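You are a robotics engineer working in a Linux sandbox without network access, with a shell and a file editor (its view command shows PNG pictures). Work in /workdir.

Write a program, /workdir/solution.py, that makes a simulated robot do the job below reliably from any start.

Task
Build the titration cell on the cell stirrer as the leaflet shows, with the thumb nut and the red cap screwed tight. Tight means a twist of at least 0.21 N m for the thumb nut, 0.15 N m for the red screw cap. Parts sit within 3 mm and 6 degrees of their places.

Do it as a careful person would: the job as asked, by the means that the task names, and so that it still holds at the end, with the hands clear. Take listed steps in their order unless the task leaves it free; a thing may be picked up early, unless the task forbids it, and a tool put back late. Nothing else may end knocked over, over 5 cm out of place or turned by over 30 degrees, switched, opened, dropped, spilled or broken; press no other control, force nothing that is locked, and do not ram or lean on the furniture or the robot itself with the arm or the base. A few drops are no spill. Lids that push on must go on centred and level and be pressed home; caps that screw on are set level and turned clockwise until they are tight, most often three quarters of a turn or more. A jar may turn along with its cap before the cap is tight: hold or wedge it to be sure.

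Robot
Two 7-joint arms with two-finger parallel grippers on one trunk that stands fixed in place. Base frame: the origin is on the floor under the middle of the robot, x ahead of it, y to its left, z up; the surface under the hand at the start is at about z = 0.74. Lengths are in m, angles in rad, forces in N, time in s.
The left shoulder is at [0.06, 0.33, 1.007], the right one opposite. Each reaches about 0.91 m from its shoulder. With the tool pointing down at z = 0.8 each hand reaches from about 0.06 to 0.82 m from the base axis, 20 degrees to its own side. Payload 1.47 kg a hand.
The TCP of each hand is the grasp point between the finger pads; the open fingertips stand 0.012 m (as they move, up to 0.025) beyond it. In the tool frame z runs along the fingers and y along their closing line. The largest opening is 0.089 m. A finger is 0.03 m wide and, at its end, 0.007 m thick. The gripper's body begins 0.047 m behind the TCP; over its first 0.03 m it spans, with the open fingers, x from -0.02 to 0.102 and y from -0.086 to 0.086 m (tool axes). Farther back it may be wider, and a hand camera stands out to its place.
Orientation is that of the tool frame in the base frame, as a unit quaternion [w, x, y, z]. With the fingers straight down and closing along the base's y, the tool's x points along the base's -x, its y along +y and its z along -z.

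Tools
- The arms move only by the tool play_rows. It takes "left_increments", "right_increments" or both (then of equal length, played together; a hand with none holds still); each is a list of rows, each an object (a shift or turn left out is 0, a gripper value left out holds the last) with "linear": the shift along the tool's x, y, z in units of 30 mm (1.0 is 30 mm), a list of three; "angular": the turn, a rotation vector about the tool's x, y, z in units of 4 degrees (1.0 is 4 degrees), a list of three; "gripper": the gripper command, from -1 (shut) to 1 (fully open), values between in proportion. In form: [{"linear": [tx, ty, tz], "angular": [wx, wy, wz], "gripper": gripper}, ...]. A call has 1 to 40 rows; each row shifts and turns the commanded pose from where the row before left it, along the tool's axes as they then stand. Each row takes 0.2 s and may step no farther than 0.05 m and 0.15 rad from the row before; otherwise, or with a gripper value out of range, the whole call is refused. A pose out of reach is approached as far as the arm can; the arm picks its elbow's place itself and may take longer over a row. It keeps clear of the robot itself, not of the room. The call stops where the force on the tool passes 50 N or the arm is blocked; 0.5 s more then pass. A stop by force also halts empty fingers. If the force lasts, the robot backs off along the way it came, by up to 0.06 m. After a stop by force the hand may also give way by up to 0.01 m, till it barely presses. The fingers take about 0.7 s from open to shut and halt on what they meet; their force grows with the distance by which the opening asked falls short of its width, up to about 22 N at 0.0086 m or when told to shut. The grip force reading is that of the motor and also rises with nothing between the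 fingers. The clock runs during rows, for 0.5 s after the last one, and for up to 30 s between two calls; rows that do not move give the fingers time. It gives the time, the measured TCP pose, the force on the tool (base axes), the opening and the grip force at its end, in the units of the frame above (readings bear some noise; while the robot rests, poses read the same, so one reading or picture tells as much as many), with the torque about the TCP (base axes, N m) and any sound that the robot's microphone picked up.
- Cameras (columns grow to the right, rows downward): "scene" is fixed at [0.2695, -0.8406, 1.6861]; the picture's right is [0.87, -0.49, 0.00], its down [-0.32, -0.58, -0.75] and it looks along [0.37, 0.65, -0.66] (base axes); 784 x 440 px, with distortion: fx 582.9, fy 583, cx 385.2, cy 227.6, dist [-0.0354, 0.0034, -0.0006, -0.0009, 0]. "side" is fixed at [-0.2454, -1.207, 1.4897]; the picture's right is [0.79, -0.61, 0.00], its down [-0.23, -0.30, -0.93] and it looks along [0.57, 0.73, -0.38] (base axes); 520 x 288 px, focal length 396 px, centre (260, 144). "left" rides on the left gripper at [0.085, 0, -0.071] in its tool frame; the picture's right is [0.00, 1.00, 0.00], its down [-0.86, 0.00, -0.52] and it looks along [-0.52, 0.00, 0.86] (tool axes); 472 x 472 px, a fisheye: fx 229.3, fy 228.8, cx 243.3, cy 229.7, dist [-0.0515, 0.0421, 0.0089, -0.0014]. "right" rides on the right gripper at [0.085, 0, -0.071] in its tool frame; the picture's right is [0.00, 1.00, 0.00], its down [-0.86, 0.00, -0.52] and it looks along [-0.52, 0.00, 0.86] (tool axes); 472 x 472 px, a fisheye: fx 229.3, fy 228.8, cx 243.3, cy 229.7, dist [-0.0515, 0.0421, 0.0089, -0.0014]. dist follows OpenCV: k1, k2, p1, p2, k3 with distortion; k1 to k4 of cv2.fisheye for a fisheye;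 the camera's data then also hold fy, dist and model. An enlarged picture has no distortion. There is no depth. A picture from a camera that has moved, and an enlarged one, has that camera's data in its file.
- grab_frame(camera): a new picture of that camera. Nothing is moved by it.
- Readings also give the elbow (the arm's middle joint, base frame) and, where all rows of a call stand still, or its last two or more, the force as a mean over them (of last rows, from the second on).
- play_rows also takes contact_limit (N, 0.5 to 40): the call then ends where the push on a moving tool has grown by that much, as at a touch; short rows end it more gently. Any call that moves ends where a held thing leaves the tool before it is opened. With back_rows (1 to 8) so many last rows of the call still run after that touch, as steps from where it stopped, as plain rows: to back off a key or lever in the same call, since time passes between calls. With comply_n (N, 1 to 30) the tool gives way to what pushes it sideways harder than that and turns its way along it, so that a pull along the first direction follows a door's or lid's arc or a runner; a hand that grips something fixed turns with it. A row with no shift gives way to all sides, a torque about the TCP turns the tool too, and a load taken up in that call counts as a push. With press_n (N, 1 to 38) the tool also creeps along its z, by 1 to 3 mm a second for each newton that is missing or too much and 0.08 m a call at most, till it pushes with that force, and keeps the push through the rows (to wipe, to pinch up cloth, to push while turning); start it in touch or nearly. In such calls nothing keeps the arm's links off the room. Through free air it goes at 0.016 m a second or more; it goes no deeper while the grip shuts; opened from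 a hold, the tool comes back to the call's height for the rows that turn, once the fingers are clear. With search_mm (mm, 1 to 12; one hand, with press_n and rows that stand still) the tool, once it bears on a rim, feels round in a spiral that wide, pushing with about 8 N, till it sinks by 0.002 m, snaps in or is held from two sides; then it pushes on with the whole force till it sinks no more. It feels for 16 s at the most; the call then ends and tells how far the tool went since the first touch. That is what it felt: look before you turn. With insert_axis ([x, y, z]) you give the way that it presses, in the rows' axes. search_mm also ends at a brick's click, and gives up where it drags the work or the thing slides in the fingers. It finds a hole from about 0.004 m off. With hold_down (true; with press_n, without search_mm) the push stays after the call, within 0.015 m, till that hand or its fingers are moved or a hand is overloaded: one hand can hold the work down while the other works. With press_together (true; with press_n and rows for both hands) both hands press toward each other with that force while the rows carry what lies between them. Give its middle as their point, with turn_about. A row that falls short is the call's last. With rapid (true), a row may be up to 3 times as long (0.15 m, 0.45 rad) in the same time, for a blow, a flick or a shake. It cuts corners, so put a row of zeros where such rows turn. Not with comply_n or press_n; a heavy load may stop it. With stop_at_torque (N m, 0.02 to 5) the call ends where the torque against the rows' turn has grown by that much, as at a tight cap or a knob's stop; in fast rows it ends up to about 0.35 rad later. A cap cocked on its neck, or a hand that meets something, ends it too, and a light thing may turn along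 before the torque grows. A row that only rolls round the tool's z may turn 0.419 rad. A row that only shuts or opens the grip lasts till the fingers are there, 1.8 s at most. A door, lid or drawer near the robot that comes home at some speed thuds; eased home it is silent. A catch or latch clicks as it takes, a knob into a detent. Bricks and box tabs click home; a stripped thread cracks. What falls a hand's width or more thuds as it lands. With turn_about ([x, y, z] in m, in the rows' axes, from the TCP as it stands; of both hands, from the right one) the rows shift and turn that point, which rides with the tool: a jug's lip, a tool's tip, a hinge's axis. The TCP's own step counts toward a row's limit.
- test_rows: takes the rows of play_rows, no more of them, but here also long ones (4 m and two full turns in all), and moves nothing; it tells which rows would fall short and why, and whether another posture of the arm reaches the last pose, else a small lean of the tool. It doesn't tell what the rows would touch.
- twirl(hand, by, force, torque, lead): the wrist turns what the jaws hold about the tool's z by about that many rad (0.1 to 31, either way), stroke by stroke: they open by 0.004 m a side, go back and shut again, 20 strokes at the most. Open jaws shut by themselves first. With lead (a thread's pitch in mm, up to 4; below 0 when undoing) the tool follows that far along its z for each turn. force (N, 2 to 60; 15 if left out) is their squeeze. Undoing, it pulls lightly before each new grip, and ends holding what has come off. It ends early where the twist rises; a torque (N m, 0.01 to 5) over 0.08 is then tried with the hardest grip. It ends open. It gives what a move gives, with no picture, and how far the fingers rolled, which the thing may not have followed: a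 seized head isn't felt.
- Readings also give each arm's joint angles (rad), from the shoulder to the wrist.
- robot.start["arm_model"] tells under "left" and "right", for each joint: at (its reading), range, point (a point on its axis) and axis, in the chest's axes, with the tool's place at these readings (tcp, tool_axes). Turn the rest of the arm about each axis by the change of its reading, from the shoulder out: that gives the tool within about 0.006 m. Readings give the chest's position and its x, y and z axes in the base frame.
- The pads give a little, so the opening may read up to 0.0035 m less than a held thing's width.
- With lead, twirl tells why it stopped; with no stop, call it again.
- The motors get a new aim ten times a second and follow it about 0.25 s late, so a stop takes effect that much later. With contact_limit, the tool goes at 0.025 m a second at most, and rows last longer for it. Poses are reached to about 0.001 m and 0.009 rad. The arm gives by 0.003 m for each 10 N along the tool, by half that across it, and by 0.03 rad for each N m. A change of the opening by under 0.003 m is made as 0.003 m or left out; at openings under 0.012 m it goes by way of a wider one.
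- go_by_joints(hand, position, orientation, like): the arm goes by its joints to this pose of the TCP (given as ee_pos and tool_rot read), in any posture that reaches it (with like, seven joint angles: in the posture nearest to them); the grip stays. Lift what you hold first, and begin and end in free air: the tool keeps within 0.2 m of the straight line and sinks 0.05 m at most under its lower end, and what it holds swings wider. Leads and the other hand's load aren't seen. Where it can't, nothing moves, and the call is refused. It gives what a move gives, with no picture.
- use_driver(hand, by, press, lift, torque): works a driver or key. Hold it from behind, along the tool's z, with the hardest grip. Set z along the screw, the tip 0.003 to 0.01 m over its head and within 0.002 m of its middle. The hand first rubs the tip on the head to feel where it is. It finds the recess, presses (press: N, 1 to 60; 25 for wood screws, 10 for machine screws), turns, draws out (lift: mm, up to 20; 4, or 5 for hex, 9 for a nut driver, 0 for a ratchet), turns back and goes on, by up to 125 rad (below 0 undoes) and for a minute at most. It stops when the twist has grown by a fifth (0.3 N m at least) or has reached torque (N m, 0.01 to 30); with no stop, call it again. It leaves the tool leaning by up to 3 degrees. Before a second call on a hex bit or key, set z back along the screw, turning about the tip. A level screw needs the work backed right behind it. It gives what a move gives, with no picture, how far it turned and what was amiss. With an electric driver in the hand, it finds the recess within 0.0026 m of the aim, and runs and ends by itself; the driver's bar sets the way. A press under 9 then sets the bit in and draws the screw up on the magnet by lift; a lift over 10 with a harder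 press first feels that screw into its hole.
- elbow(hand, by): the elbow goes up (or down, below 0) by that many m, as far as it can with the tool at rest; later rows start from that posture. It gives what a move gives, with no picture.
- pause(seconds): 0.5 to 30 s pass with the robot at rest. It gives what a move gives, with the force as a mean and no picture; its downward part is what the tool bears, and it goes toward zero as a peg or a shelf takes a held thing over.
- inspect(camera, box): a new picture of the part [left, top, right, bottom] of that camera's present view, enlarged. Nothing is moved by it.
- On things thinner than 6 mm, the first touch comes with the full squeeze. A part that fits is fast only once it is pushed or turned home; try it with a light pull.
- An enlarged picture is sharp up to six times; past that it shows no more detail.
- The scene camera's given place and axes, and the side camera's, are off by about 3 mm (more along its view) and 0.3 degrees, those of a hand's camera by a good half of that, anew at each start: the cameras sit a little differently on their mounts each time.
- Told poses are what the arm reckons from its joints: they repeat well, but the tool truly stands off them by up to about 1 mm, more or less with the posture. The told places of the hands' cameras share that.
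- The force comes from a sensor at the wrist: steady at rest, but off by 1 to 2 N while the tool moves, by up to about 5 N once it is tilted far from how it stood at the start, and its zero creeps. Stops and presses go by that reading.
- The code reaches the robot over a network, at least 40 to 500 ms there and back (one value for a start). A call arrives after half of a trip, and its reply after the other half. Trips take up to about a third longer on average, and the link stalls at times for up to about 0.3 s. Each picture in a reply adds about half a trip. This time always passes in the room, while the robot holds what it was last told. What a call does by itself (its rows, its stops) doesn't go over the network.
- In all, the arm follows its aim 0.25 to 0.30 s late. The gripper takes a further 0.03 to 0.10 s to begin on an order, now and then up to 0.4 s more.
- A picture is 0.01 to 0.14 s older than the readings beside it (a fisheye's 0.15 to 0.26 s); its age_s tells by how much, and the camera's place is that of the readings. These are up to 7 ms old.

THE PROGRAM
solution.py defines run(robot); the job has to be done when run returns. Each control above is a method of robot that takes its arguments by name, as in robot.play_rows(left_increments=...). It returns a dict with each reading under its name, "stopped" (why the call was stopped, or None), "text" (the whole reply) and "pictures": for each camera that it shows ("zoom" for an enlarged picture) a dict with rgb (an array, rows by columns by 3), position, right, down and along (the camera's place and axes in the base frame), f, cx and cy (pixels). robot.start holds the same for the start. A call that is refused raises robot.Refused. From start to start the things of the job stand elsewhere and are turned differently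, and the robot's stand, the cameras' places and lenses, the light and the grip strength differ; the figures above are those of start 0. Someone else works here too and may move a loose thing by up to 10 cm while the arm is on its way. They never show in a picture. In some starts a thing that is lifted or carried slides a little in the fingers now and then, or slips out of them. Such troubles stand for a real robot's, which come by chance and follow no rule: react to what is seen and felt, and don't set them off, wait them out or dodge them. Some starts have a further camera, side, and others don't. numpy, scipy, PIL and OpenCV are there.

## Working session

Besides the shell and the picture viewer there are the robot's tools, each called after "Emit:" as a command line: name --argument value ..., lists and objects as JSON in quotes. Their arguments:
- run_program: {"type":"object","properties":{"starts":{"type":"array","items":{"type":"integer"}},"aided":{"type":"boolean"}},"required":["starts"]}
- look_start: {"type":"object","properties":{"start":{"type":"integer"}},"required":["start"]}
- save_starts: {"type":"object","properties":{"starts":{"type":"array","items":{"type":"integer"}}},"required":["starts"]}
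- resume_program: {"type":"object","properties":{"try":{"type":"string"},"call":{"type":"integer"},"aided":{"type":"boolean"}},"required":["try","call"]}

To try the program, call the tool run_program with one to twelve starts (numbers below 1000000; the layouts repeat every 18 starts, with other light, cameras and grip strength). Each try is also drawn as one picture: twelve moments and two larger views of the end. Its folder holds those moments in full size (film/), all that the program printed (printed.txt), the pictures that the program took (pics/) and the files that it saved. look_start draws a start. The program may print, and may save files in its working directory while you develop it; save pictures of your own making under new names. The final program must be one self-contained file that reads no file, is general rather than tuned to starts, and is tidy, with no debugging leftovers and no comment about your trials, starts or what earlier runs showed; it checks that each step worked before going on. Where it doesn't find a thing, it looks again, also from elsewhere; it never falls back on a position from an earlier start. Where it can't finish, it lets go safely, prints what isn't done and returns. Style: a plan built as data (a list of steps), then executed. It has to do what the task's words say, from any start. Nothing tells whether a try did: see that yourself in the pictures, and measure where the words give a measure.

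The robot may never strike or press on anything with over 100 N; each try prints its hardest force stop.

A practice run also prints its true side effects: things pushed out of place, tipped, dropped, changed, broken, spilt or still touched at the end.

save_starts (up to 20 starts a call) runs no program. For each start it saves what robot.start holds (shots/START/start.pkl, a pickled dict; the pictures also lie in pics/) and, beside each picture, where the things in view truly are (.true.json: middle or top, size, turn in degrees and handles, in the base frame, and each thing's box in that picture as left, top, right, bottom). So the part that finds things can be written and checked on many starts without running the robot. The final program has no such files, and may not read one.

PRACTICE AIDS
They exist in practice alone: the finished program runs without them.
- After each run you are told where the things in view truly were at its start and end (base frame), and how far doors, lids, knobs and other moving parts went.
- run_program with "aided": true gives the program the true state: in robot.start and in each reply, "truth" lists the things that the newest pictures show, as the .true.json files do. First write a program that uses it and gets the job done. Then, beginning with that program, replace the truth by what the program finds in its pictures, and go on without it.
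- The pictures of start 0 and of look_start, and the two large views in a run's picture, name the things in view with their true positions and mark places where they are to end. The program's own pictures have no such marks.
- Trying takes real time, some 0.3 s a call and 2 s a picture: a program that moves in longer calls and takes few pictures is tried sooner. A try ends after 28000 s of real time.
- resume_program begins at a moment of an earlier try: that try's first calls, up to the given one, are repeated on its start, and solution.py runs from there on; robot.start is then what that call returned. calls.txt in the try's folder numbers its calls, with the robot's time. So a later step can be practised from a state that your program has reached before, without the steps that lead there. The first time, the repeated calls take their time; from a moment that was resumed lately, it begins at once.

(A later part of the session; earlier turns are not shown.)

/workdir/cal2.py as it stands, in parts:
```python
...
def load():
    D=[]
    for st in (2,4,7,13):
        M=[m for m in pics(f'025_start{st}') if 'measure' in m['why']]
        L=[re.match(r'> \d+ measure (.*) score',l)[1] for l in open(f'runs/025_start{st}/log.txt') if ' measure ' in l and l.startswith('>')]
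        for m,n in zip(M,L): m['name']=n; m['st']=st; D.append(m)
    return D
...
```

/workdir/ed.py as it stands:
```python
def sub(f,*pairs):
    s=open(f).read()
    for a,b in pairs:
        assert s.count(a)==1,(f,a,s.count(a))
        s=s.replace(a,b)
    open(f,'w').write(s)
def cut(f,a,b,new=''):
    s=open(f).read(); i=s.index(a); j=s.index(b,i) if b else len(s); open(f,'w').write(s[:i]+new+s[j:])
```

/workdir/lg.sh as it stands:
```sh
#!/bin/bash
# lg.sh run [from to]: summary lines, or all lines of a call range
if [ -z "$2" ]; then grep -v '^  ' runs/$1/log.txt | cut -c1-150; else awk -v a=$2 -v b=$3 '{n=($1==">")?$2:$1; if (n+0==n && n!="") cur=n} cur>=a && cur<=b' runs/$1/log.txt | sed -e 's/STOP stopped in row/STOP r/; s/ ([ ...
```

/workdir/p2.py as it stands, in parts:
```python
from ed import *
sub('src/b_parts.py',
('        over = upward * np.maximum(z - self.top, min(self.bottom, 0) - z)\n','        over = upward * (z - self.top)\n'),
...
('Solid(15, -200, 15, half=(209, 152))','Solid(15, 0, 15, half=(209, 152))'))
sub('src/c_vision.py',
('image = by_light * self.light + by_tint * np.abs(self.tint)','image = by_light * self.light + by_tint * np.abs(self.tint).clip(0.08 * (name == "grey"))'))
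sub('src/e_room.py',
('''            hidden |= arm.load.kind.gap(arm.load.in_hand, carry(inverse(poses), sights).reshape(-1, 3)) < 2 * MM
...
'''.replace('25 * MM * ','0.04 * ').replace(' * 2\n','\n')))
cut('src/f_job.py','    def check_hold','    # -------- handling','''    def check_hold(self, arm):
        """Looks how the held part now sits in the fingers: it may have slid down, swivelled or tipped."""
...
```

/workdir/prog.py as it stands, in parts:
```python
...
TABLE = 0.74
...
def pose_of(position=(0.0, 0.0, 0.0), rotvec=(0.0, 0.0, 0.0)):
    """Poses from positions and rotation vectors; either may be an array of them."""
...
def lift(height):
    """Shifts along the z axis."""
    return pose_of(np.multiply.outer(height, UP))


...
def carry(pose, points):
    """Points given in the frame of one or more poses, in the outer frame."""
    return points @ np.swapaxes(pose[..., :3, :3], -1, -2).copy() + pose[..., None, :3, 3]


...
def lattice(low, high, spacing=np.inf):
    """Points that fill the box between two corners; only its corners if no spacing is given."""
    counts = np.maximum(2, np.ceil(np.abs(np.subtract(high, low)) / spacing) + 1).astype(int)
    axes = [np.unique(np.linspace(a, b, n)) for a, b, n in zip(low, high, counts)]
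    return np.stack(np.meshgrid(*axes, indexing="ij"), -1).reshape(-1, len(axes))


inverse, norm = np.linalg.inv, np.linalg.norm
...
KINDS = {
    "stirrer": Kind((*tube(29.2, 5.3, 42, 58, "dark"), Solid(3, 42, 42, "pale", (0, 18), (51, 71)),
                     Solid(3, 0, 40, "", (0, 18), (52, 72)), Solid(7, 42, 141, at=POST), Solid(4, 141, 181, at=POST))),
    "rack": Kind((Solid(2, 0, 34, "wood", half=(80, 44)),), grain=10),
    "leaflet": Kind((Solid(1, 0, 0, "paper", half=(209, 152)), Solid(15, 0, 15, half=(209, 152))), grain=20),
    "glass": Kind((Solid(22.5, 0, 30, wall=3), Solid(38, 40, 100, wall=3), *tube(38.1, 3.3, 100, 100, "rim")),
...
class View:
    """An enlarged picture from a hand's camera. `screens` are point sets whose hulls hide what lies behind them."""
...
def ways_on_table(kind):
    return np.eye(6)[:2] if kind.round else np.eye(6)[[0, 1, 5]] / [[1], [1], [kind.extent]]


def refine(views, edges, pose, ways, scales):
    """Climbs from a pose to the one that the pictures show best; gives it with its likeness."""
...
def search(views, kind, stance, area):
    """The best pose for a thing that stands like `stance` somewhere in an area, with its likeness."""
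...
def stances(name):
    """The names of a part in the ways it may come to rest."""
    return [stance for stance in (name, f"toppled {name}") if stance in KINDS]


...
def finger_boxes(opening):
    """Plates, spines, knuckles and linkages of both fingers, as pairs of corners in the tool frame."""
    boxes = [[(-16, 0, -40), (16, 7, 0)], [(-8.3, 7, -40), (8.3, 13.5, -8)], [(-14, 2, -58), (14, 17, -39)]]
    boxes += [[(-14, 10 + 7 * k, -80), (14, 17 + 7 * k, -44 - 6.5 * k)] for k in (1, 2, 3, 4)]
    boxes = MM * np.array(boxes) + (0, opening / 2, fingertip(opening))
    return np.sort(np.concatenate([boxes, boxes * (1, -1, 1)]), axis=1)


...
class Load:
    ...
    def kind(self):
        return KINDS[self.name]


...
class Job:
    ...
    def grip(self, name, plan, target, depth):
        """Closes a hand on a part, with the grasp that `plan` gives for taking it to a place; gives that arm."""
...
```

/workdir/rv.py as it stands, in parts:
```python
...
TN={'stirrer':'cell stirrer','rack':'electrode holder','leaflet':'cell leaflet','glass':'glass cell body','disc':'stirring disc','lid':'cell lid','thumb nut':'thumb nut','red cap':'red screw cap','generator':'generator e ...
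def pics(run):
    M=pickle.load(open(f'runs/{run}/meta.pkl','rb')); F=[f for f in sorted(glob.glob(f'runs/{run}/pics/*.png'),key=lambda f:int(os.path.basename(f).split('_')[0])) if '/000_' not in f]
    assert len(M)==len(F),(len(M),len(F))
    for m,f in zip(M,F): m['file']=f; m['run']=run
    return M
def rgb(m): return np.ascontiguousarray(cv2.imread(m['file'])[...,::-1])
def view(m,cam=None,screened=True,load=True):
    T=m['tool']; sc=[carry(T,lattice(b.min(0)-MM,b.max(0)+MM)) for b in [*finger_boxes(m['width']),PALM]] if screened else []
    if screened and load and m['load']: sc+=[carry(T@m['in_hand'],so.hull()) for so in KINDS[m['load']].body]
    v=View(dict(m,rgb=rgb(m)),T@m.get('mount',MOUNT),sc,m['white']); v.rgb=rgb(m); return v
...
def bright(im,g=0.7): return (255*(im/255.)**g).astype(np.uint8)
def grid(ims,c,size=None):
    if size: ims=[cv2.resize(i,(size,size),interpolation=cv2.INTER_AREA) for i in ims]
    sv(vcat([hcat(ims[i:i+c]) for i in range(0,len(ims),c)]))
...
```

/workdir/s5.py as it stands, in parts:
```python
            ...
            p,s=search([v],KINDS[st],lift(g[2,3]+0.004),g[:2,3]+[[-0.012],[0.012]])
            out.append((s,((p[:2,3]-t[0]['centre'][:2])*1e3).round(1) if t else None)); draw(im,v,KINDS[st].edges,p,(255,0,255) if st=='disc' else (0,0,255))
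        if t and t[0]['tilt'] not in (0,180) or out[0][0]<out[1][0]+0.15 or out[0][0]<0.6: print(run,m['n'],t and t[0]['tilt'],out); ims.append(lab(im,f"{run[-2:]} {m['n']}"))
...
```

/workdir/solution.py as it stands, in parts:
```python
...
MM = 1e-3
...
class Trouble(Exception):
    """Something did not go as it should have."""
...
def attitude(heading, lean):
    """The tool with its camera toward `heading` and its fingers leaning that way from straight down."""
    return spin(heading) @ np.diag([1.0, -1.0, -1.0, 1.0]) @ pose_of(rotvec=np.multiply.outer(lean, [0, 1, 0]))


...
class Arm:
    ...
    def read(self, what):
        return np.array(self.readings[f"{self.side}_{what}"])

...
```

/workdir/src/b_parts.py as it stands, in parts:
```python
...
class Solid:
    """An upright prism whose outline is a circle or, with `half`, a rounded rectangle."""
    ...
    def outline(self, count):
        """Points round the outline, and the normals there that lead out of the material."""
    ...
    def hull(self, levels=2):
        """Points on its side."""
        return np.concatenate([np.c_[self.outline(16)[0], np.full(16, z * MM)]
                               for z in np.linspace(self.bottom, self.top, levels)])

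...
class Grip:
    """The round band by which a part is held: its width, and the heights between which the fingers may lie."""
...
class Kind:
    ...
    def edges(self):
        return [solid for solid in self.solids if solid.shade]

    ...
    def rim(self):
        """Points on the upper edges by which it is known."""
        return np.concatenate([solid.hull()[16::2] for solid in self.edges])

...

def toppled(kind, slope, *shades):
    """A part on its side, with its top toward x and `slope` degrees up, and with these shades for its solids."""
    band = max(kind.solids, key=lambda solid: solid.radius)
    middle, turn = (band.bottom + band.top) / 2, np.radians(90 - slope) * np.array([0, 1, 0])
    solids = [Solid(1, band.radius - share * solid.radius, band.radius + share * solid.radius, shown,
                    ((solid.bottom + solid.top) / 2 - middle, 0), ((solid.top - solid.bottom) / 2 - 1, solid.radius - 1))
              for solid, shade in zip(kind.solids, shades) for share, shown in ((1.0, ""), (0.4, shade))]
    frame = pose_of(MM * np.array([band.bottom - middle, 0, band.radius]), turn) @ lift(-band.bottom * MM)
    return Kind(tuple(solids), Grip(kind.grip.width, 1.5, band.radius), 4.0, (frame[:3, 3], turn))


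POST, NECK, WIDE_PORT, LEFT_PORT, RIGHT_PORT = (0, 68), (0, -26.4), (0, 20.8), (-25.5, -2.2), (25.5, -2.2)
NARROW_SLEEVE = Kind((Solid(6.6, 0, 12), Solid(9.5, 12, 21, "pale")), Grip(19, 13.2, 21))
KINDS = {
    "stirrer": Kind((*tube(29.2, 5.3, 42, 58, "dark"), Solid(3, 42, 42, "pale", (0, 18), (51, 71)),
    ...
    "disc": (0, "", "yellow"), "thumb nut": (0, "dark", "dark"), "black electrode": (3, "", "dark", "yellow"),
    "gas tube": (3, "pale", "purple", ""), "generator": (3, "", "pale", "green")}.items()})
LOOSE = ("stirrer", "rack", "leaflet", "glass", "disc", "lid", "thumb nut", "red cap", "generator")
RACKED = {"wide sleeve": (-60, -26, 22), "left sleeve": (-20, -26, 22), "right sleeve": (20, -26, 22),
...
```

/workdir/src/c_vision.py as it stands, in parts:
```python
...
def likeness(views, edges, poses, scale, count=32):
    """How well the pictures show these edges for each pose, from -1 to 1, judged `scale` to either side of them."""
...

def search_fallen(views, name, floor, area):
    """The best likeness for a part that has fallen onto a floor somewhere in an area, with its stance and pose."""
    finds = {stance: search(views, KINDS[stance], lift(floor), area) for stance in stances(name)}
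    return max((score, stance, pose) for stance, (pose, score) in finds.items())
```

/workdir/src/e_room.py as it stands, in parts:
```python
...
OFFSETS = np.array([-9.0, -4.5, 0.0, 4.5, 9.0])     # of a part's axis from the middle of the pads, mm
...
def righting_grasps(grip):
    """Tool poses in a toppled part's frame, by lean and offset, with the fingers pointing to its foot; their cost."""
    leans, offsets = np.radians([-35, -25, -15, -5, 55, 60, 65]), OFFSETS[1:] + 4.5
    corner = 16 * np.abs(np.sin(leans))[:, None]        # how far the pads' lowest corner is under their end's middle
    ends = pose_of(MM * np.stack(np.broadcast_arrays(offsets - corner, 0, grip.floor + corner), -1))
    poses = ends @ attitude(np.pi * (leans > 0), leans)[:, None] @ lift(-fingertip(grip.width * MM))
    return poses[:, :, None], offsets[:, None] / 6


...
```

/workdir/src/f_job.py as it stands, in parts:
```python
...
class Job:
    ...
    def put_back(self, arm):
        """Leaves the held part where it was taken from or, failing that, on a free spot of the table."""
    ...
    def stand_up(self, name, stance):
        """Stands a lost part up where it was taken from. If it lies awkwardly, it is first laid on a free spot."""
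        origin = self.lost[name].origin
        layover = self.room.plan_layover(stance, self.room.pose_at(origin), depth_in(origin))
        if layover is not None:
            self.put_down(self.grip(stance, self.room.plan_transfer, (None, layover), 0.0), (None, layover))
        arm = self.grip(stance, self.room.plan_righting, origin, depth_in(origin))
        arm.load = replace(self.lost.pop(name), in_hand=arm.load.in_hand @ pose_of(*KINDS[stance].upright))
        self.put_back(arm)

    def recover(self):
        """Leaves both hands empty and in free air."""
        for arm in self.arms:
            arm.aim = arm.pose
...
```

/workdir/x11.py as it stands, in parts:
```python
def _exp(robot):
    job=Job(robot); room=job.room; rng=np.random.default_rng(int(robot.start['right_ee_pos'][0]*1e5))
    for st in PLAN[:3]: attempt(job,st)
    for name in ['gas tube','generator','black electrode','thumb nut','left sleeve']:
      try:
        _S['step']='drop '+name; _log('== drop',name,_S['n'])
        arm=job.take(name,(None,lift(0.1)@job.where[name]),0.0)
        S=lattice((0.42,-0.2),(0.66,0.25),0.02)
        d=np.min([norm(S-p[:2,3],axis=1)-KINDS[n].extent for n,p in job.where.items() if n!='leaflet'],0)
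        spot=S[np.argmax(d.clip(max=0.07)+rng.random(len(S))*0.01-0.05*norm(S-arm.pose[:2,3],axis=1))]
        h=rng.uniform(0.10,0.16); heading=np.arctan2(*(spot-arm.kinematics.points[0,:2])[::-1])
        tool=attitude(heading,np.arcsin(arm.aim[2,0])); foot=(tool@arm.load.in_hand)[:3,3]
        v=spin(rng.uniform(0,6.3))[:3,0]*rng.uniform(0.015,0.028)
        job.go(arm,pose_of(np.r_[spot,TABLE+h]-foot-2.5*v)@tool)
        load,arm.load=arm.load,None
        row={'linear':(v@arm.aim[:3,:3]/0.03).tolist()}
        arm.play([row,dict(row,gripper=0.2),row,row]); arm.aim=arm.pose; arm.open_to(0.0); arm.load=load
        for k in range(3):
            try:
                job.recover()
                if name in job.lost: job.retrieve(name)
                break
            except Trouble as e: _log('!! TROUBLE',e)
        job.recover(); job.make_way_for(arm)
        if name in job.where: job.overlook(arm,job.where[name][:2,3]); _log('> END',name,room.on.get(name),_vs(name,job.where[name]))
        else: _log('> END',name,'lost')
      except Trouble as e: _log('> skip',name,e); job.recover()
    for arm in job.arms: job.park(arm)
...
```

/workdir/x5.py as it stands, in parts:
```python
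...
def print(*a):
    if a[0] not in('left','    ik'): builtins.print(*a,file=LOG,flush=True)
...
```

View /workdir/v/a.png

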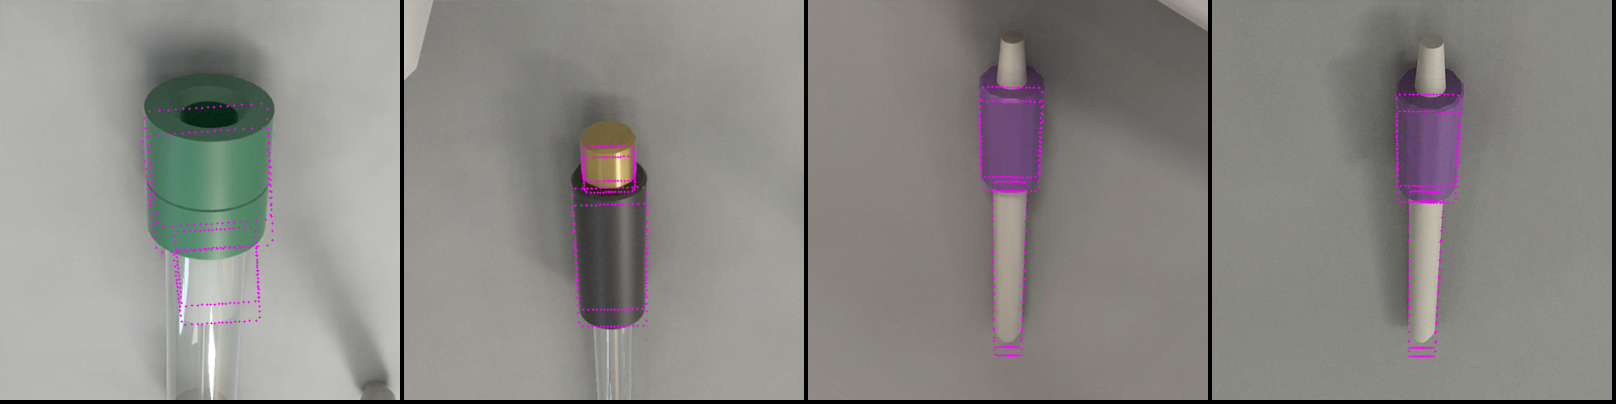

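```bash
cd /workdir && python - <<'E'
from ed import *
sub('src/b_parts.py',
('''        return np.concatenate([np.c_[self.outline(16)[0], np.full(16, z * MM)]
                               for z in np.linspace(self.bottom, self.top, levels)])''',
'''        return np.concatenate([np.c_[self.outline(20)[0], np.full(20, z * MM)]
                               for z in np.linspace(self.bottom, self.top, levels)])'''),
('solid.hull()[16::2]','solid.hull()[20::2]'),
('(0.4, shade)','(0.7, shade)'),
('''    "gas tube": (3, "pale", "purple", ""), "generator": (3, "", "pale", "green")}.items()})
''','''    "gas tube": (3, "pale", "purple", ""), "generator": (3, "", "pale", "green"),
    **{f"{which} sleeve": (16, "pale", "pale") for which in ("left", "right", "wide")}}.items()})
'''))
sub('src/e_room.py',('''np.radians([-35, -25, -15, -5, 55, 60, 65]), OFFSETS[1:] + 4.5''','''np.radians([-35, -25, -15, -5, 55, 60, 65]), np.arange(0, 19, 3)'''))
sub('src/f_job.py',('''        self.put_back(arm)

    def recover''','''        self.put_back(arm)
        if name in self.lost:
            raise Trouble(f"the {name} cannot be put back")

    def recover'''))
s=open('x11.py').read()
s=s.replace("['gas tube','generator','black electrode','thumb nut','left sleeve']","['thumb nut','left sleeve','wide sleeve','generator']")
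s=s.replace("""tool=attitude(heading,np.arcsin(arm.aim[2,0])); foot""","""tool=attitude(heading+1.2*arm.outward*-1,1.35); h=0.09; foot""").replace("rng.uniform(0.015,0.028)","0.002")
open('x12.py','w').write(s)
E
./mk.sh; cat x12.py >> solution.py; python - <<'E'
import pickle,numpy as np
M=pickle.load(open('/workdir/runs/031_start51/meta.pkl','rb'))
print([(m['n'],m.get('step')) for m in M if 95<m['n']<125])
E
./lg.sh 031_start51 100 114 150; sed -n 100,110p runs/031_start51/calls.txt | cut -c1-150
```

```text
1486 prog.py
[(100, 'fit the disc'), (108, 'fit the disc'), (111, 'centre the disc'), (113, 'centre the disc'), (117, 'centre the disc'), (119, 'centre the disc'), (123, 'centre the disc')]
> 100 measure glass score 0.86/0.88 moved [0.1, 0.8] head -20 err [0.3, 0.0, 0.0] tilt 0 | hold err [0.9, 0.3, 0.0] tilt 1
  101 t154 l go_b  p[717.6, 164.0, 925.2] d F[0.1, 0.3, -0.1] T[-0.05, 0.0, 0.0] w20.0/28  
  102 t156 l play10 {'conta': 4.0} p[717.6, 164.3, 880.1] d[0.5, 0.2, 0.4] F[-0.3, 0.1, 0.1] T[-0.02, -0.04, 0.0] w20.0/28  
  103 t158 l play7 {'conta': 4.0} p[717.3, 164.3, 861.2] d[0.2, 0.2, -0.5] F[-0.1, -0.1, -0.2] T[0.01, -0.03, 0.0] w20.0/27  
  104 t159 l play1 {'grip': 25.0} p[717.3, 164.0, 861.1] d[0.2, -0.1, -0.6] F[-0.2, 0.1, -0.1] T[-0.02, -0.04, 0.0] w24.8/0  
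  105 t162 l play9  p[717.1, 164.1, 926.3] d[0.0, 0.0, -0.4] F[-0.2, -0.1, -0.5] T[0.01, -0.03, 0.01] w24.8/0  
  106 t163 l go_b  p[688.7, 174.5, 926.4] d F[-0.1, 0.0, -0.2] T[0.0, -0.01, 0.01] w24.8/0  
  107 t164 l paus  p[689.0, 174.2, 926.5] d[0.2, 0.2, -0.2] F[-0.1, 0.0, -0.2] T[0.0, -0.02, 0.01] w24.8/0  
> 108 measure disc score 0.41/0.64 moved [1.5, 11.9] head -19 err [-1.2, -1.1, 4.0] tilt 90 
== centre the disc call 108
  109 t165 l go_b  p[688.8, 174.3, 956.2] d F[-0.1, 0.2, -0.5] T[-0.02, -0.01, 0.01] w24.8/0  
  110 t166 l paus  p[688.9, 174.3, 956.6] d[0.1, 0.3, -0.1] F[-0.1, 0.1, -0.2] T[-0.02, -0.01, 0.01] w24.8/0  
> 111 measure glass score 0.84/0.87 moved [-0.5, -0.2] head -19 err [-0.2, -0.1, -0.0] tilt 0 
  112 t167 l paus  p[688.9, 174.4, 956.7] d[0.1, 0.4, 0.0] F[-0.1, 0.1, -0.2] T[-0.02, -0.02, 0.01] w24.8/0  
> 113 measure disc score 0.40/0.63 moved [2.2, 12.0] head -19 err [-1.0, -1.1, 4.0] tilt 90 
! offset Trouble: the disc is not seen in the glass
!! TROUBLE 113 the disc is not seen in the glass
  114 t168 l play1 {'grip': 24.8} p[688.9, 174.3, 956.7] d[0.0, -0.1, 0.0] F[0.0, 0.1, -0.1] T[-0.02, 0.0, 0.01] w24.8/0  
100 152.5 s inspect
101 153.6 s go_by_joints
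102 156.2 s play_rows
103 158.2 s play_rows
104 159.2 s play_rows
105 161.6 s play_rows
106 162.7 s go_by_joints
107 163.8 s pause
108 163.9 s inspect
109 165.0 s go_by_joints
110 166.1 s pause
```

Emit:
run_program --starts '[4,7,13]' --aided true

```text
start 4: the program ran to its end; ended at 265 s after 170 calls; force stops 0; side effects: none; picture: runs/037_start4/film.png
truly, at the start (base frame, m): cell stirrer middle [0.386, -0.149, 0.831], turned 114.0 degrees; glass cell body middle [0.383, 0.099, 0.79], turned 38.0 degrees; stirring disc middle [0.608, 0.143, 0.745], turned 132.0 degrees; cell lid middle [0.469, 0.301, 0.76], turned -99.0 degrees; rubber septum middle [0.565, -0.304, 0.774], turned -99.0 degrees; wide joint sleeve middle [0.582, -0.185, 0.772], turned -99.0 degrees; narrow joint sleeve middle [0.576, -0.225, 0.772], turned -99.0 degrees; narrow joint sleeve middle [0.571, -0.265, 0.772], turned -99.0 degrees; generator electrode middle [0.678, -0.075, 0.785], turned 149.0 degrees; orange drying tube middle [0.628, -0.233, 0.793], turned -99.0 degrees; black indicator electrode middle [0.622, -0.272, 0.796], turned -99.0 degrees; gas inlet tube middle [0.616, -0.312, 0.794], turned -99.0 degrees; thumb nut middle [0.407, -0.036, 0.748], turned 164.0 degrees; red screw cap middle [0.605, 0.025, 0.751], turned -106.0 degrees; electrode holder middle [0.599, -0.249, 0.757], turned -99.0 degrees; turntable knob middle [0.5, -0.495, 0.748], turned 90.0 degrees
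truly, at the end (base frame, m): cell stirrer middle [0.386, -0.149, 0.831], turned 114.0 degrees; glass cell body middle [0.383, 0.099, 0.79], turned 38.0 degrees; stirring disc middle [0.608, 0.143, 0.745], turned 132.0 degrees; cell lid middle [0.469, 0.301, 0.76], turned -99.0 degrees; rubber septum middle [0.565, -0.304, 0.774], turned -99.0 degrees; wide joint sleeve middle [0.582, -0.185, 0.772], turned -88.0 degrees; narrow joint sleeve middle [0.577, -0.225, 0.772], turned -89.0 degrees; narrow joint sleeve middle [0.571, -0.265, 0.772], turned -99.0 degrees; generator electrode middle [0.678, -0.076, 0.785], turned 149.0 degrees; orange drying tube middle [0.628, -0.233, 0.793], turned -99.0 degrees; black indicator electrode middle [0.622, -0.272, 0.796], turned -99.0 degrees; gas inlet tube middle [0.616, -0.312, 0.794], turned -99.0 degrees; thumb nut middle [0.516, 0.065, 0.753], turned 172.0 degrees; red screw cap middle [0.605, 0.025, 0.751], turned -106.0 degrees

start 7: the program ran to its end; ended at 218 s after 142 calls; force stops 0; side effects: none; picture: runs/037_start7/film.png
truly, at the start (base frame, m): cell stirrer middle [0.609, -0.068, 0.831], turned -92.0 degrees; glass cell body middle [0.418, 0.094, 0.79], turned -56.0 degrees; stirring disc middle [0.639, 0.152, 0.745], turned -39.0 degrees; cell lid middle [0.75, 0.244, 0.76], turned -75.0 degrees; rubber septum middle [0.668, -0.28, 0.774], turned -114.0 degrees; wide joint sleeve middle [0.716, -0.17, 0.772], turned -114.0 degrees; narrow joint sleeve middle [0.7, -0.206, 0.772], turned -114.0 degrees; narrow joint sleeve middle [0.684, -0.243, 0.772], turned -114.0 degrees; generator electrode middle [0.588, -0.235, 0.785], turned -61.0 degrees; orange drying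 tube middle [0.748, -0.228, 0.793], turned -114.0 degrees; black indicator electrode middle [0.731, -0.264, 0.796], turned -114.0 degrees; gas inlet tube middle [0.715, -0.301, 0.794], turned -114.0 degrees; thumb nut middle [0.693, 0.059, 0.748], turned 168.0 degrees; red screw cap middle [0.476, -0.07, 0.751], turned 26.0 degrees; brass spacer middle [0.54, -0.605, 0.748], turned 90.0 degrees; brass spacer middle [0.54, -0.655, 0.748], turned 90.0 degrees
truly, at the end (base frame, m): cell stirrer middle [0.609, -0.068, 0.831], turned -92.0 degrees; glass cell body middle [0.418, 0.094, 0.79], turned -56.0 degrees; stirring disc middle [0.639, 0.152, 0.745], turned -39.0 degrees; cell lid middle [0.75, 0.244, 0.76], turned -75.0 degrees; rubber septum middle [0.668, -0.279, 0.774], turned -114.0 degrees; wide joint sleeve middle [0.717, -0.169, 0.772], turned -104.0 degrees; narrow joint sleeve middle [0.7, -0.206, 0.772], turned -104.0 degrees; narrow joint sleeve middle [0.684, -0.243, 0.772], turned -114.0 degrees; generator electrode middle [0.587, -0.235, 0.785], turned -61.0 degrees; orange drying tube middle [0.748, -0.227, 0.793], turned -114.0 degrees; black indicator electrode middle [0.732, -0.264, 0.796], turned -114.0 degrees; gas inlet tube middle [0.715, -0.301, 0.794], turned -114.0 degrees; thumb nut middle [0.694, 0.059, 0.748], turned 167.0 degrees; red screw cap middle [0.476, -0.07, 0.751], turned 26.0 degrees

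start 13: the program ran to its end; ended at 240 s after 141 calls; force stops 0; side effects: none; picture: runs/037_start13/film.png
truly, at the start (base frame, m): cell stirrer middle [0.502, -0.011, 0.831], turned -95.0 degrees; glass cell body middle [0.563, 0.33, 0.79], turned 27.0 degrees; stirring disc middle [0.463, 0.118, 0.745], turned -43.0 degrees; cell lid middle [0.782, 0.247, 0.76], turned -87.0 degrees; rubber septum middle [0.55, -0.292, 0.774], turned -100.0 degrees; wide joint sleeve middle [0.571, -0.174, 0.772], turned -100.0 degrees; narrow joint sleeve middle [0.564, -0.213, 0.772], turned -100.0 degrees; narrow joint sleeve middle [0.557, -0.253, 0.772], turned -100.0 degrees; generator electrode middle [0.572, -0.108, 0.785], turned 62.0 degrees; orange drying tube middle [0.615, -0.222, 0.793], turned -100.0 degrees; black indicator electrode middle [0.608, -0.261, 0.796], turned -100.0 degrees; gas inlet tube middle [0.602, -0.301, 0.794], turned -100.0 degrees; thumb nut middle [0.632, 0.233, 0.748], turned -134.0 degrees; red screw cap middle [0.585, 0.144, 0.751], turned -107.0 degrees; electrode holder middle [0.586, -0.237, 0.757], turned -100.0 degrees; cell leaflet middle [0.815, -0.074, 0.873], turned -95.0 degrees
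truly, at the end (base frame, m): cell stirrer middle [0.502, -0.011, 0.831], turned -95.0 degrees; glass cell body middle [0.563, 0.33, 0.79], turned 27.0 degrees; stirring disc middle [0.463, 0.118, 0.745], turned -43.0 degrees; cell lid middle [0.782, 0.247, 0.76], turned -87.0 degrees; rubber septum middle [0.55, -0.292, 0.774], turned -100.0 degrees; wide joint sleeve middle [0.571, -0.173, 0.772], turned -92.0 degrees; narrow joint sleeve middle [0.565, -0.213, 0.772], turned -100.0 degrees; narrow joint sleeve middle [0.557, -0.253, 0.772], turned -100.0 degrees; generator electrode middle [0.572, -0.109, 0.785], turned 62.0 degrees; orange drying tube middle [0.615, -0.222, 0.793], turned -100.0 degrees; black indicator electrode middle [0.608, -0.261, 0.796], turned -100.0 degrees; gas inlet tube middle [0.602, -0.301, 0.794], turned -100.0 degrees; thumb nut middle [0.632, 0.234, 0.748], turned -134.0 degrees; red screw cap middle [0.585, 0.144, 0.751], turned -107.0 degrees
```

```bash
cd /workdir && for s in 4 7 13; do echo "#### $s"; ./lg.sh 037_start$s | awk '/== drop/{p=1} p' | grep -v "RECOVERED\|measure" | cut -c1-135; done; grep "LOST" runs/037_start4/log.txt
```

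```text
#### 4
== drop thumb nut 59
> plan thumb nut left cost 0.6 lean 0 head -50 p[0.0, 0.0, 27.3] cpu 1.1
!! LOST thumb nut [516.0, 77.3, 836.0] [{'name': 'thumb nut', 'centre': [0.516, 0.065, 0.753], 'size': [0.028, 0.027, 0.016], 'yaw': 17
> 80 TRACED lost ['thumb nut']
> 102 FALLEN 0.93 thumb nut [515.8, 67.6, 740.0]
> 102 RETRIEVED thumb nut cpu 21.5
> END thumb nut None err [-0.2, 2.6, 6.0] tilt 90
== drop left sleeve 106
> plan left sleeve right cost 1.2 lean 0 head 70 p[0.0, 0.0, 38.2] cpu 0.7
! route Trouble: the right arm has no free way to its goal
> skip left sleeve the right arm has no free way to its goal
> seating lean -0 head 80 p[576.1, -225.9, 799.7] cost 0.5
> 129 lower short 0.1 True
== drop wide sleeve 131
> plan wide sleeve right cost 1.0 lean 0 head 50 p[0.0, 0.0, 38.1] cpu 0.9
! route Trouble: the right arm has no free way to its goal
> skip wide sleeve the right arm has no free way to its goal
> seating lean -0 head 60 p[582.3, -185.5, 799.3] cost 0.5
> 150 lower short -0.0 True
== drop generator 152
> plan generator right cost 0.5 lean 5 head 20 p[-2.0, -0.7, 98.2] cpu 0.6
! route Trouble: the right arm has no free way to its goal
> skip generator the right arm has no free way to its goal
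> seating lean 5 head 20 p[675.9, -76.0, 837.1] cost 0.2
> 167 lower short 0.0 True
#### 7
== drop thumb nut 61
> plan thumb nut left cost 0.8 lean 5 head -20 p[-2.0, 0.7, 28.6] cpu 0.5
! route Trouble: the left arm does not reach its goal
> skip thumb nut the left arm does not reach its goal
> seating lean 5 head -20 p[691.9, 59.8, 767.9] cost 0.3
> 77 lower short -0.6 True
== drop left sleeve 79
> plan left sleeve right cost 1.2 lean 0 head 50 p[0.0, 0.0, 38.2] cpu 0.6
! route Trouble: the right arm does not reach its goal
> skip left sleeve the right arm does not reach its goal
> seating lean 0 head 60 p[699.4, -206.8, 800.3] cost 0.4
> 101 lower short 0.0 True
== drop wide sleeve 103
> plan wide sleeve right cost 1.2 lean 5 head 30 p[-1.9, -1.1, 39.4] cpu 0.6
! route Trouble: the right arm does not reach its goal
> skip wide sleeve the right arm does not reach its goal
> seating lean 5 head 40 p[715.0, -170.9, 800.6] cost 0.5
> 122 lower short -0.1 True
== drop generator 124
> plan generator right cost 0.3 lean 0 head 10 p[0.0, 0.0, 96.9] cpu 0.6
! route Trouble: the right arm does not reach its goal
> skip generator the right arm does not reach its goal
> seating lean 0 head 10 p[588.7, -234.4, 837.1] cost 0.2
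> 139 lower short 0.0 True
#### 13
== drop thumb nut 61
> plan thumb nut left cost 0.6 lean 0 head -10 p[0.0, 0.0, 27.3] cpu 0.6
! route Trouble: the left arm does not reach its goal
> skip thumb nut the left arm does not reach its goal
> seating lean 0 head -10 p[631.7, 234.1, 766.7] cost 0.3
> 77 lower short 0.1 True
== drop left sleeve 79
> plan left sleeve right cost 1.2 lean 0 head 70 p[0.0, 0.0, 38.2] cpu 0.7
! route Trouble: the right arm does not reach its goal
> skip left sleeve the right arm does not reach its goal
> seating lean 0 head 70 p[563.7, -212.8, 799.6] cost 0.5
> 99 lower short 0.1 True
== drop wide sleeve 101
> plan wide sleeve right cost 0.9 lean 0 head 40 p[0.0, 0.0, 38.1] cpu 0.8
! route Trouble: the right arm does not reach its goal
> skip wide sleeve the right arm does not reach its goal
> seating lean 0 head 50 p[571.1, -173.3, 798.9] cost 0.6
> 120 lower short 0.1 True
== drop generator 122
> plan generator right cost 0.3 lean 0 head 20 p[0.0, 0.0, 96.9] cpu 1.1
> skip generator the right arm refused a move: it found no way there; nothing moved
> seating lean -0 head 20 p[571.8, -108.2, 836.9] cost 0.2
> 138 lower short 0.8 True
!! LOST thumb nut [516.0, 77.3, 836.0] [{'name': 'thumb nut', 'centre': [0.516, 0.065, 0.753], 'size': [0.028, 0.027, 0.016], 'yaw': 172.0, 'tilt': 90, 'foot_top_z': [0.734, 0.772]}]
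```

```bash
cd /workdir && cat > s8.py <<'E'
from rv import *
def V(m):
    T=m['tool']; sc=[carry(T,lattice(b.min(0)-MM,b.max(0)+MM)) for b in [*finger_boxes(m['width']),PALM]]+[carry(p,so.hull()) for n,p in m['where'].items() for so in KINDS[n].body]
    return View(dict(m,rgb=rgb(m)),T@m['mount'],sc,m['white'])
def test(r,name,ms,t):
    vs=[V(m) for m in ms]; out=[]
    for st in stances(name):
        k=KINDS[st]; p,s=search(vs,k,lift(TABLE),np.array(t['centre'][:2])+[[-0.06],[0.06]]); o=f"{st[:4]} {s:.2f}"
        for sc in (1.5,1.0):
            p,s=refine(vs,k.edges,p,ways_on_table(k),(sc*MM,)); o+=f" {s:.2f}"
        own=p@pose_of(*k.upright) if k.upright else p
        out.append(o+f" e{norm(carry(own,np.array([[0,0,KINDS[name].height/2]]))[0]-t['centre'])*1e3:.0f}")
    print(r,name,'tilt',t['tilt'],*out,sep=' | ')
for r in ['037_start4','036_start2','036_start4','036_start7']:
    M=[m for m in pics(r) if 'where' in m]
    for step in dict.fromkeys(m['step'] for m in M):
        ms=[m for m in M if m['step']==step and 'survey' in m['why'] and step.startswith('drop')][:6]
        ts=[t for m in ms for t in m['truth'] or [] if t['name']==TN[step[5:]] and t['centre'][2]<0.76+0.03*('gen' in step)]
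        if ts: test(r,step[5:],ms,ts[0])
for r in ['035_start2','035_start4','035_start7']:
    ms=[m for m in pics(r) if m['step']=='after'][:6]
    for name in ('thumb nut','left sleeve','disc','generator'):
        ts=[t for m in ms for t in m['truth'] or [] if t['name']==TN[name] and t['centre'][2]<0.76+0.03*('gen' in name)]
        if ts and name not in ms[0]['where']: test(r,name,ms,ts[0])
E
python s8.py
```

```text
037_start4 | thumb nut | tilt | 90 | thum 0.93 0.80 0.62 e7 | topp 0.81 0.70 0.55 e2
036_start2 | gas tube | tilt | 87 | gas  0.36 0.36 0.27 e47 | topp 0.93 0.85 0.72 e1
036_start2 | generator | tilt | 0 | gene 1.00 0.90 0.72 e1 | topp 0.20 0.18 0.14 e57
036_start2 | black electrode | tilt | 87 | blac 0.11 0.11 0.08 e56 | topp 0.80 0.68 0.52 e2
036_start4 | gas tube | tilt | 87 | gas  0.27 0.27 0.20 e68 | topp 0.99 0.90 0.76 e1
036_start4 | generator | tilt | 0 | gene 1.06 0.97 0.80 e1 | topp 0.19 0.17 0.14 e58
036_start4 | black electrode | tilt | 87 | blac 0.16 0.16 0.14 e60 | topp 0.75 0.65 0.51 e2
036_start4 | thumb nut | tilt | 0 | thum 1.02 0.91 0.73 e1 | topp 0.60 0.50 0.37 e9
036_start4 | left sleeve | tilt | 74 | left 0.57 0.57 0.47 e8 | topp 0.78 0.72 0.61 e1
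036_start7 | gas tube | tilt | 87 | gas  0.22 0.22 0.17 e70 | topp 0.99 0.90 0.76 e1
036_start7 | generator | tilt | 87 | gene 0.20 0.17 0.13 e40 | topp 0.69 0.61 0.48 e1
036_start7 | black electrode | tilt | 87 | blac 0.11 0.11 0.08 e50 | topp 0.80 0.68 0.52 e4
036_start7 | thumb nut | tilt | 0 | thum 1.09 0.99 0.82 e1 | topp 0.62 0.53 0.40 e9
036_start7 | left sleeve | tilt | 0 | left 0.91 0.91 0.78 e1 | topp 0.22 0.20 0.17 e65
035_start2 | thumb nut | tilt | 0 | thum 1.11 1.02 0.85 e1 | topp 0.63 0.53 0.41 e9
035_start2 | left sleeve | tilt | 0 | left 0.96 0.96 0.84 e1 | topp 0.31 0.27 0.21 e35
035_start2 | disc | tilt | 0 | disc 1.06 0.95 0.75 e1 | topp 0.79 0.66 0.49 e5
035_start2 | generator | tilt | 0 | gene 1.00 0.90 0.73 e1 | topp 0.24 0.21 0.16 e44
035_start4 | thumb nut | tilt | 180 | thum 0.79 0.69 0.53 e0 | topp 0.58 0.49 0.37 e9
035_start4 | left sleeve | tilt | 0 | left 0.98 0.98 0.87 e1 | topp 0.40 0.36 0.29 e78
035_start4 | disc | tilt | 180 | disc 1.10 1.01 0.82 e1 | topp 0.73 0.62 0.48 e5
035_start7 | thumb nut | tilt | 90 | thum 0.85 0.73 0.56 e7 | topp 0.80 0.69 0.54 e2
035_start7 | left sleeve | tilt | 0 | left 0.98 0.98 0.85 e1 | topp 0.51 0.46 0.41 e74
035_start7 | disc | tilt | 180 | disc 0.98 0.88 0.70 e1 | topp 0.78 0.67 0.52 e5
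035_start7 | generator | tilt | 87 | gene 0.21 0.18 0.14 e54 | topp 0.83 0.73 0.59 e2
```

```bash
cd /workdir && python - <<'E'
from ed import *
cut('src/b_parts.py','def toppled(','POST, NECK','''def toppled(kind, slope, *shades):
    """A part on its side, with its top toward x and `slope` degrees up, and with these shades for its solids."""
    pieces = sorted(zip(kind.solids, shades), key=lambda piece: -piece[0].radius)
    band, turn, solids = pieces[0][0], np.radians([0, 90 - slope, 0]), []
    for solid, shade in pieces:
        at = (solid.bottom + solid.top - band.bottom - band.top) / 2, 0
        half = (solid.top - solid.bottom) / 2 - 1, solid.radius - 1
        solids += [Solid(1, band.radius - 0.7 * solid.radius, band.radius + 0.7 * solid.radius, shade, at, half),
                   Solid(1, 0, band.radius + solid.radius, "", at, half)]
    frame = pose_of(MM * np.array([(band.bottom - band.top) / 2, 0, band.radius]), turn) @ lift(-band.bottom * MM)
    return Kind(tuple(solids), Grip(kind.grip.width, 1.5, band.radius), 4.0, (frame[:3, 3], turn))


''')
cut('src/c_vision.py','def search_fallen',None,'''def search_fallen(views, name, floor, area):
    """The likeness, stance and pose of a part that has fallen onto a floor; stances are judged by their main edge."""
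    poses = {stance: search(views, KINDS[stance], lift(floor), area)[0] for stance in stances(name)}
    return max((likeness(views, KINDS[stance].edges[:1], pose[None], 2 * MM)[0], stance, pose)
               for stance, pose in poses.items())
''')
s=open('s8.py').read().replace('''        for sc in (1.5,1.0):
            p,s=refine(vs,k.edges,p,ways_on_table(k),(sc*MM,)); o+=f" {s:.2f}"''','''        o+=f" main {likeness(vs,k.edges[:1],p[None],2*MM)[0]:.2f}"''')
open('s8.py','w').write(s)
s=open('s5.py').read().replace("            out.append((s,","            s=likeness([v],KINDS[st].edges[:1],p[None],2*MM)[0]; out.append((s,")
open('s5.py','w').write(s)
E
./mk.sh; python s8.py & python s5.py | cut -c1-150; wait
```

```text
1489 prog.py
030_start23 142 0 [(np.float64(0.9182459712028503), array([-0.9,  0.2])), (np.float64(0.7708747386932372), array([1.3, 0.1]))]
031_start40 152 0 [(np.float64(0.8788931965827942), array([ 0.5, -0.3])), (np.float64(0.8479841947555542), array([0.1, 1.2]))]
031_start50 194 0 [(np.float64(0.3274369537830353), array([-1.6,  0.6])), (np.float64(0.34889477491378784), array([-1.5, -0.1]))]
031_start50 199 0 [(np.float64(0.2940121293067932), array([-1.1,  1.2])), (np.float64(0.2718835771083832), array([-3.9,  0.4]))]
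031_start51 108 90 [(np.float64(0.6378544569015503), array([-1.1, -1.4])), (np.float64(0.9130645990371703), array([ 0.2, -0.3]))]
031_start51 113 90 [(np.float64(0.6322859525680542), array([-1.1, -1.4])), (np.float64(0.9234075546264648), array([ 0.2, -0.2]))]
031_start51 119 90 [(np.float64(0.6311120390892029), array([-0.9, -1.5])), (np.float64(0.9228668212890625), array([ 0.4, -0.3]))]
031_start51 125 90 [(np.float64(0.6189758777618408), array([0.4, 1.9])), (np.float64(0.9314992427825928), array([ 0.5, -0.5]))]
031_start51 131 90 [(np.float64(0.628127932548523), array([-0.7, -1.7])), (np.float64(0.931028723716736), array([ 0.5, -0.4]))]
59 [0.93309999 0.65402704] [0.95751667 0.76458675]
037_start4 | thumb nut | tilt | 90 | thum 0.93 main 0.93 e6 | topp 0.81 main 0.86 e1
036_start2 | gas tube | tilt | 87 | gas  0.36 main 0.44 e47 | topp 0.93 main 0.89 e2
036_start2 | generator | tilt | 0 | gene 1.00 main 1.00 e1 | topp 0.20 main 0.22 e57
036_start2 | black electrode | tilt | 87 | blac 0.11 main 0.08 e56 | topp 0.80 main 1.01 e3
036_start4 | gas tube | tilt | 87 | gas  0.27 main 0.31 e68 | topp 0.99 main 0.97 e1
036_start4 | generator | tilt | 0 | gene 1.06 main 1.06 e1 | topp 0.19 main 0.20 e58
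036_start4 | black electrode | tilt | 87 | blac 0.16 main 0.30 e61 | topp 0.75 main 0.97 e1
036_start4 | thumb nut | tilt | 0 | thum 1.02 main 1.02 e1 | topp 0.60 main 0.68 e9
036_start4 | left sleeve | tilt | 74 | left 0.57 main 0.62 e8 | topp 0.78 main 0.65 e1
036_start7 | gas tube | tilt | 87 | gas  0.22 main 0.26 e70 | topp 0.99 main 0.97 e1
036_start7 | generator | tilt | 87 | gene 0.20 main 0.20 e40 | topp 0.69 main 0.75 e0
036_start7 | black electrode | tilt | 87 | blac 0.11 main 0.23 e50 | topp 0.80 main 1.02 e2
036_start7 | thumb nut | tilt | 0 | thum 1.09 main 1.09 e2 | topp 0.62 main 0.57 e10
036_start7 | left sleeve | tilt | 0 | left 0.91 main 0.98 e1 | topp 0.22 main 0.20 e65
035_start2 | thumb nut | tilt | 0 | thum 1.11 main 1.11 e1 | topp 0.63 main 0.59 e9
035_start2 | left sleeve | tilt | 0 | left 0.96 main 1.03 e1 | topp 0.31 main 0.28 e35
035_start2 | disc | tilt | 0 | disc 1.06 main 1.06 e1 | topp 0.79 main 0.79 e5
035_start2 | generator | tilt | 0 | gene 1.00 main 1.00 e1 | topp 0.24 main 0.21 e44
035_start4 | thumb nut | tilt | 180 | thum 0.79 main 0.79 e1 | topp 0.58 main 0.59 e9
035_start4 | left sleeve | tilt | 0 | left 0.98 main 1.04 e1 | topp 0.40 main 0.33 e79
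035_start4 | disc | tilt | 180 | disc 1.10 main 1.10 e1 | topp 0.73 main 0.73 e5
035_start7 | thumb nut | tilt | 90 | thum 0.85 main 0.85 e7 | topp 0.80 main 0.79 e1
035_start7 | left sleeve | tilt | 0 | left 0.98 main 1.04 e1 | topp 0.51 main 0.14 e75
035_start7 | disc | tilt | 180 | disc 0.98 main 0.98 e1 | topp 0.78 main 0.78 e5
035_start7 | generator | tilt | 87 | gene 0.21 main 0.21 e54 | topp 0.83 main 0.82 e1
```

```bash
cd /workdir && python - <<'E'
from ed import *
cut('src/b_parts.py','def toppled(','POST, NECK','''def toppled(kind, slope, *shades):
    """A part on its side, with its top toward x and `slope` degrees up, and with these shades for its solids."""
    band, turn, solids = max(kind.solids, key=lambda solid: solid.radius), np.radians([0, 90 - slope, 0]), []
    for solid, shade in zip(kind.solids, shades):
        at = (solid.bottom + solid.top - band.bottom - band.top) / 2, 0
        half = (solid.top - solid.bottom) / 2 - 1, solid.radius - 1
        solids += [Solid(1, band.radius - 0.4 * solid.radius, band.radius + 0.4 * solid.radius, shade, at, half),
                   Solid(1, 0, band.radius + solid.radius, "", at, half)]
    frame = pose_of(MM * np.array([(band.bottom - band.top) / 2, 0, band.radius]), turn) @ lift(-band.bottom * MM)
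    return Kind(tuple(solids), Grip(kind.grip.width, 1.5, band.radius), 4.0, (frame[:3, 3], turn))


''')
cut('src/c_vision.py','def search_fallen',None,'''def search_fallen(views, name, floor, area):
    """The best likeness for a part that has fallen onto a floor somewhere in an area, with its stance and pose."""
    finds = {stance: search(views, KINDS[stance], lift(floor), area) for stance in stances(name)}
    return max((score, stance, pose) for stance, (pose, score) in finds.items())
''')
E
./mk.sh; python s8.py | grep "nut\|sleeve\|disc"; cat > s9.py <<'E'
from rv import *
ims=[]
for r,step in (('037_start4','drop thumb nut'),('035_start7','after')):
    ms=[m for m in pics(r) if m.get('step')==step and 'survey' in m['why']][:6]
    for m in ms:
        ts=[t for t in m['truth'] or [] if t['name']=='thumb nut']
        if not ts: continue
        v=view(m); u=carry(v.lens,np.array([ts[0]['centre']]))[0]; u=(u[:2]/u[2]).astype(int)
        if u.min()>30 and u.max()<440: ims.append(cv2.resize(bright(rgb(m))[u[1]-30:u[1]+30,u[0]-30:u[0]+30],(240,240),interpolation=cv2.INTER_CUBIC))
grid(ims,6)
E
python s9.py
```

```text
1487 prog.py
037_start4 | thumb nut | tilt | 90 | thum 0.93 main 0.93 e6 | topp 0.81 main 0.74 e1
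036_start4 | thumb nut | tilt | 0 | thum 1.02 main 1.02 e1 | topp 0.62 main 0.71 e9
036_start4 | left sleeve | tilt | 74 | left 0.57 main 0.62 e8 | topp 0.74 main 0.89 e1
036_start7 | thumb nut | tilt | 0 | thum 1.09 main 1.09 e2 | topp 0.61 main 0.75 e9
036_start7 | left sleeve | tilt | 0 | left 0.91 main 0.98 e1 | topp 0.21 main 0.23 e60
035_start2 | thumb nut | tilt | 0 | thum 1.11 main 1.11 e1 | topp 0.64 main 0.63 e9
035_start2 | left sleeve | tilt | 0 | left 0.96 main 1.03 e1 | topp 0.29 main 0.31 e34
035_start2 | disc | tilt | 0 | disc 1.06 main 1.06 e1 | topp 0.77 main 0.77 e5
035_start4 | thumb nut | tilt | 180 | thum 0.79 main 0.79 e1 | topp 0.55 main 0.62 e8
035_start4 | left sleeve | tilt | 0 | left 0.98 main 1.04 e1 | topp 0.39 main 0.46 e79
035_start4 | disc | tilt | 180 | disc 1.10 main 1.10 e1 | topp 0.74 main 0.74 e5
035_start7 | thumb nut | tilt | 90 | thum 0.85 main 0.85 e7 | topp 0.81 main 0.75 e2
035_start7 | left sleeve | tilt | 0 | left 0.98 main 1.04 e1 | topp 0.57 main 0.72 e74
035_start7 | disc | tilt | 180 | disc 0.98 main 0.98 e1 | topp 0.74 main 0.74 e5
```

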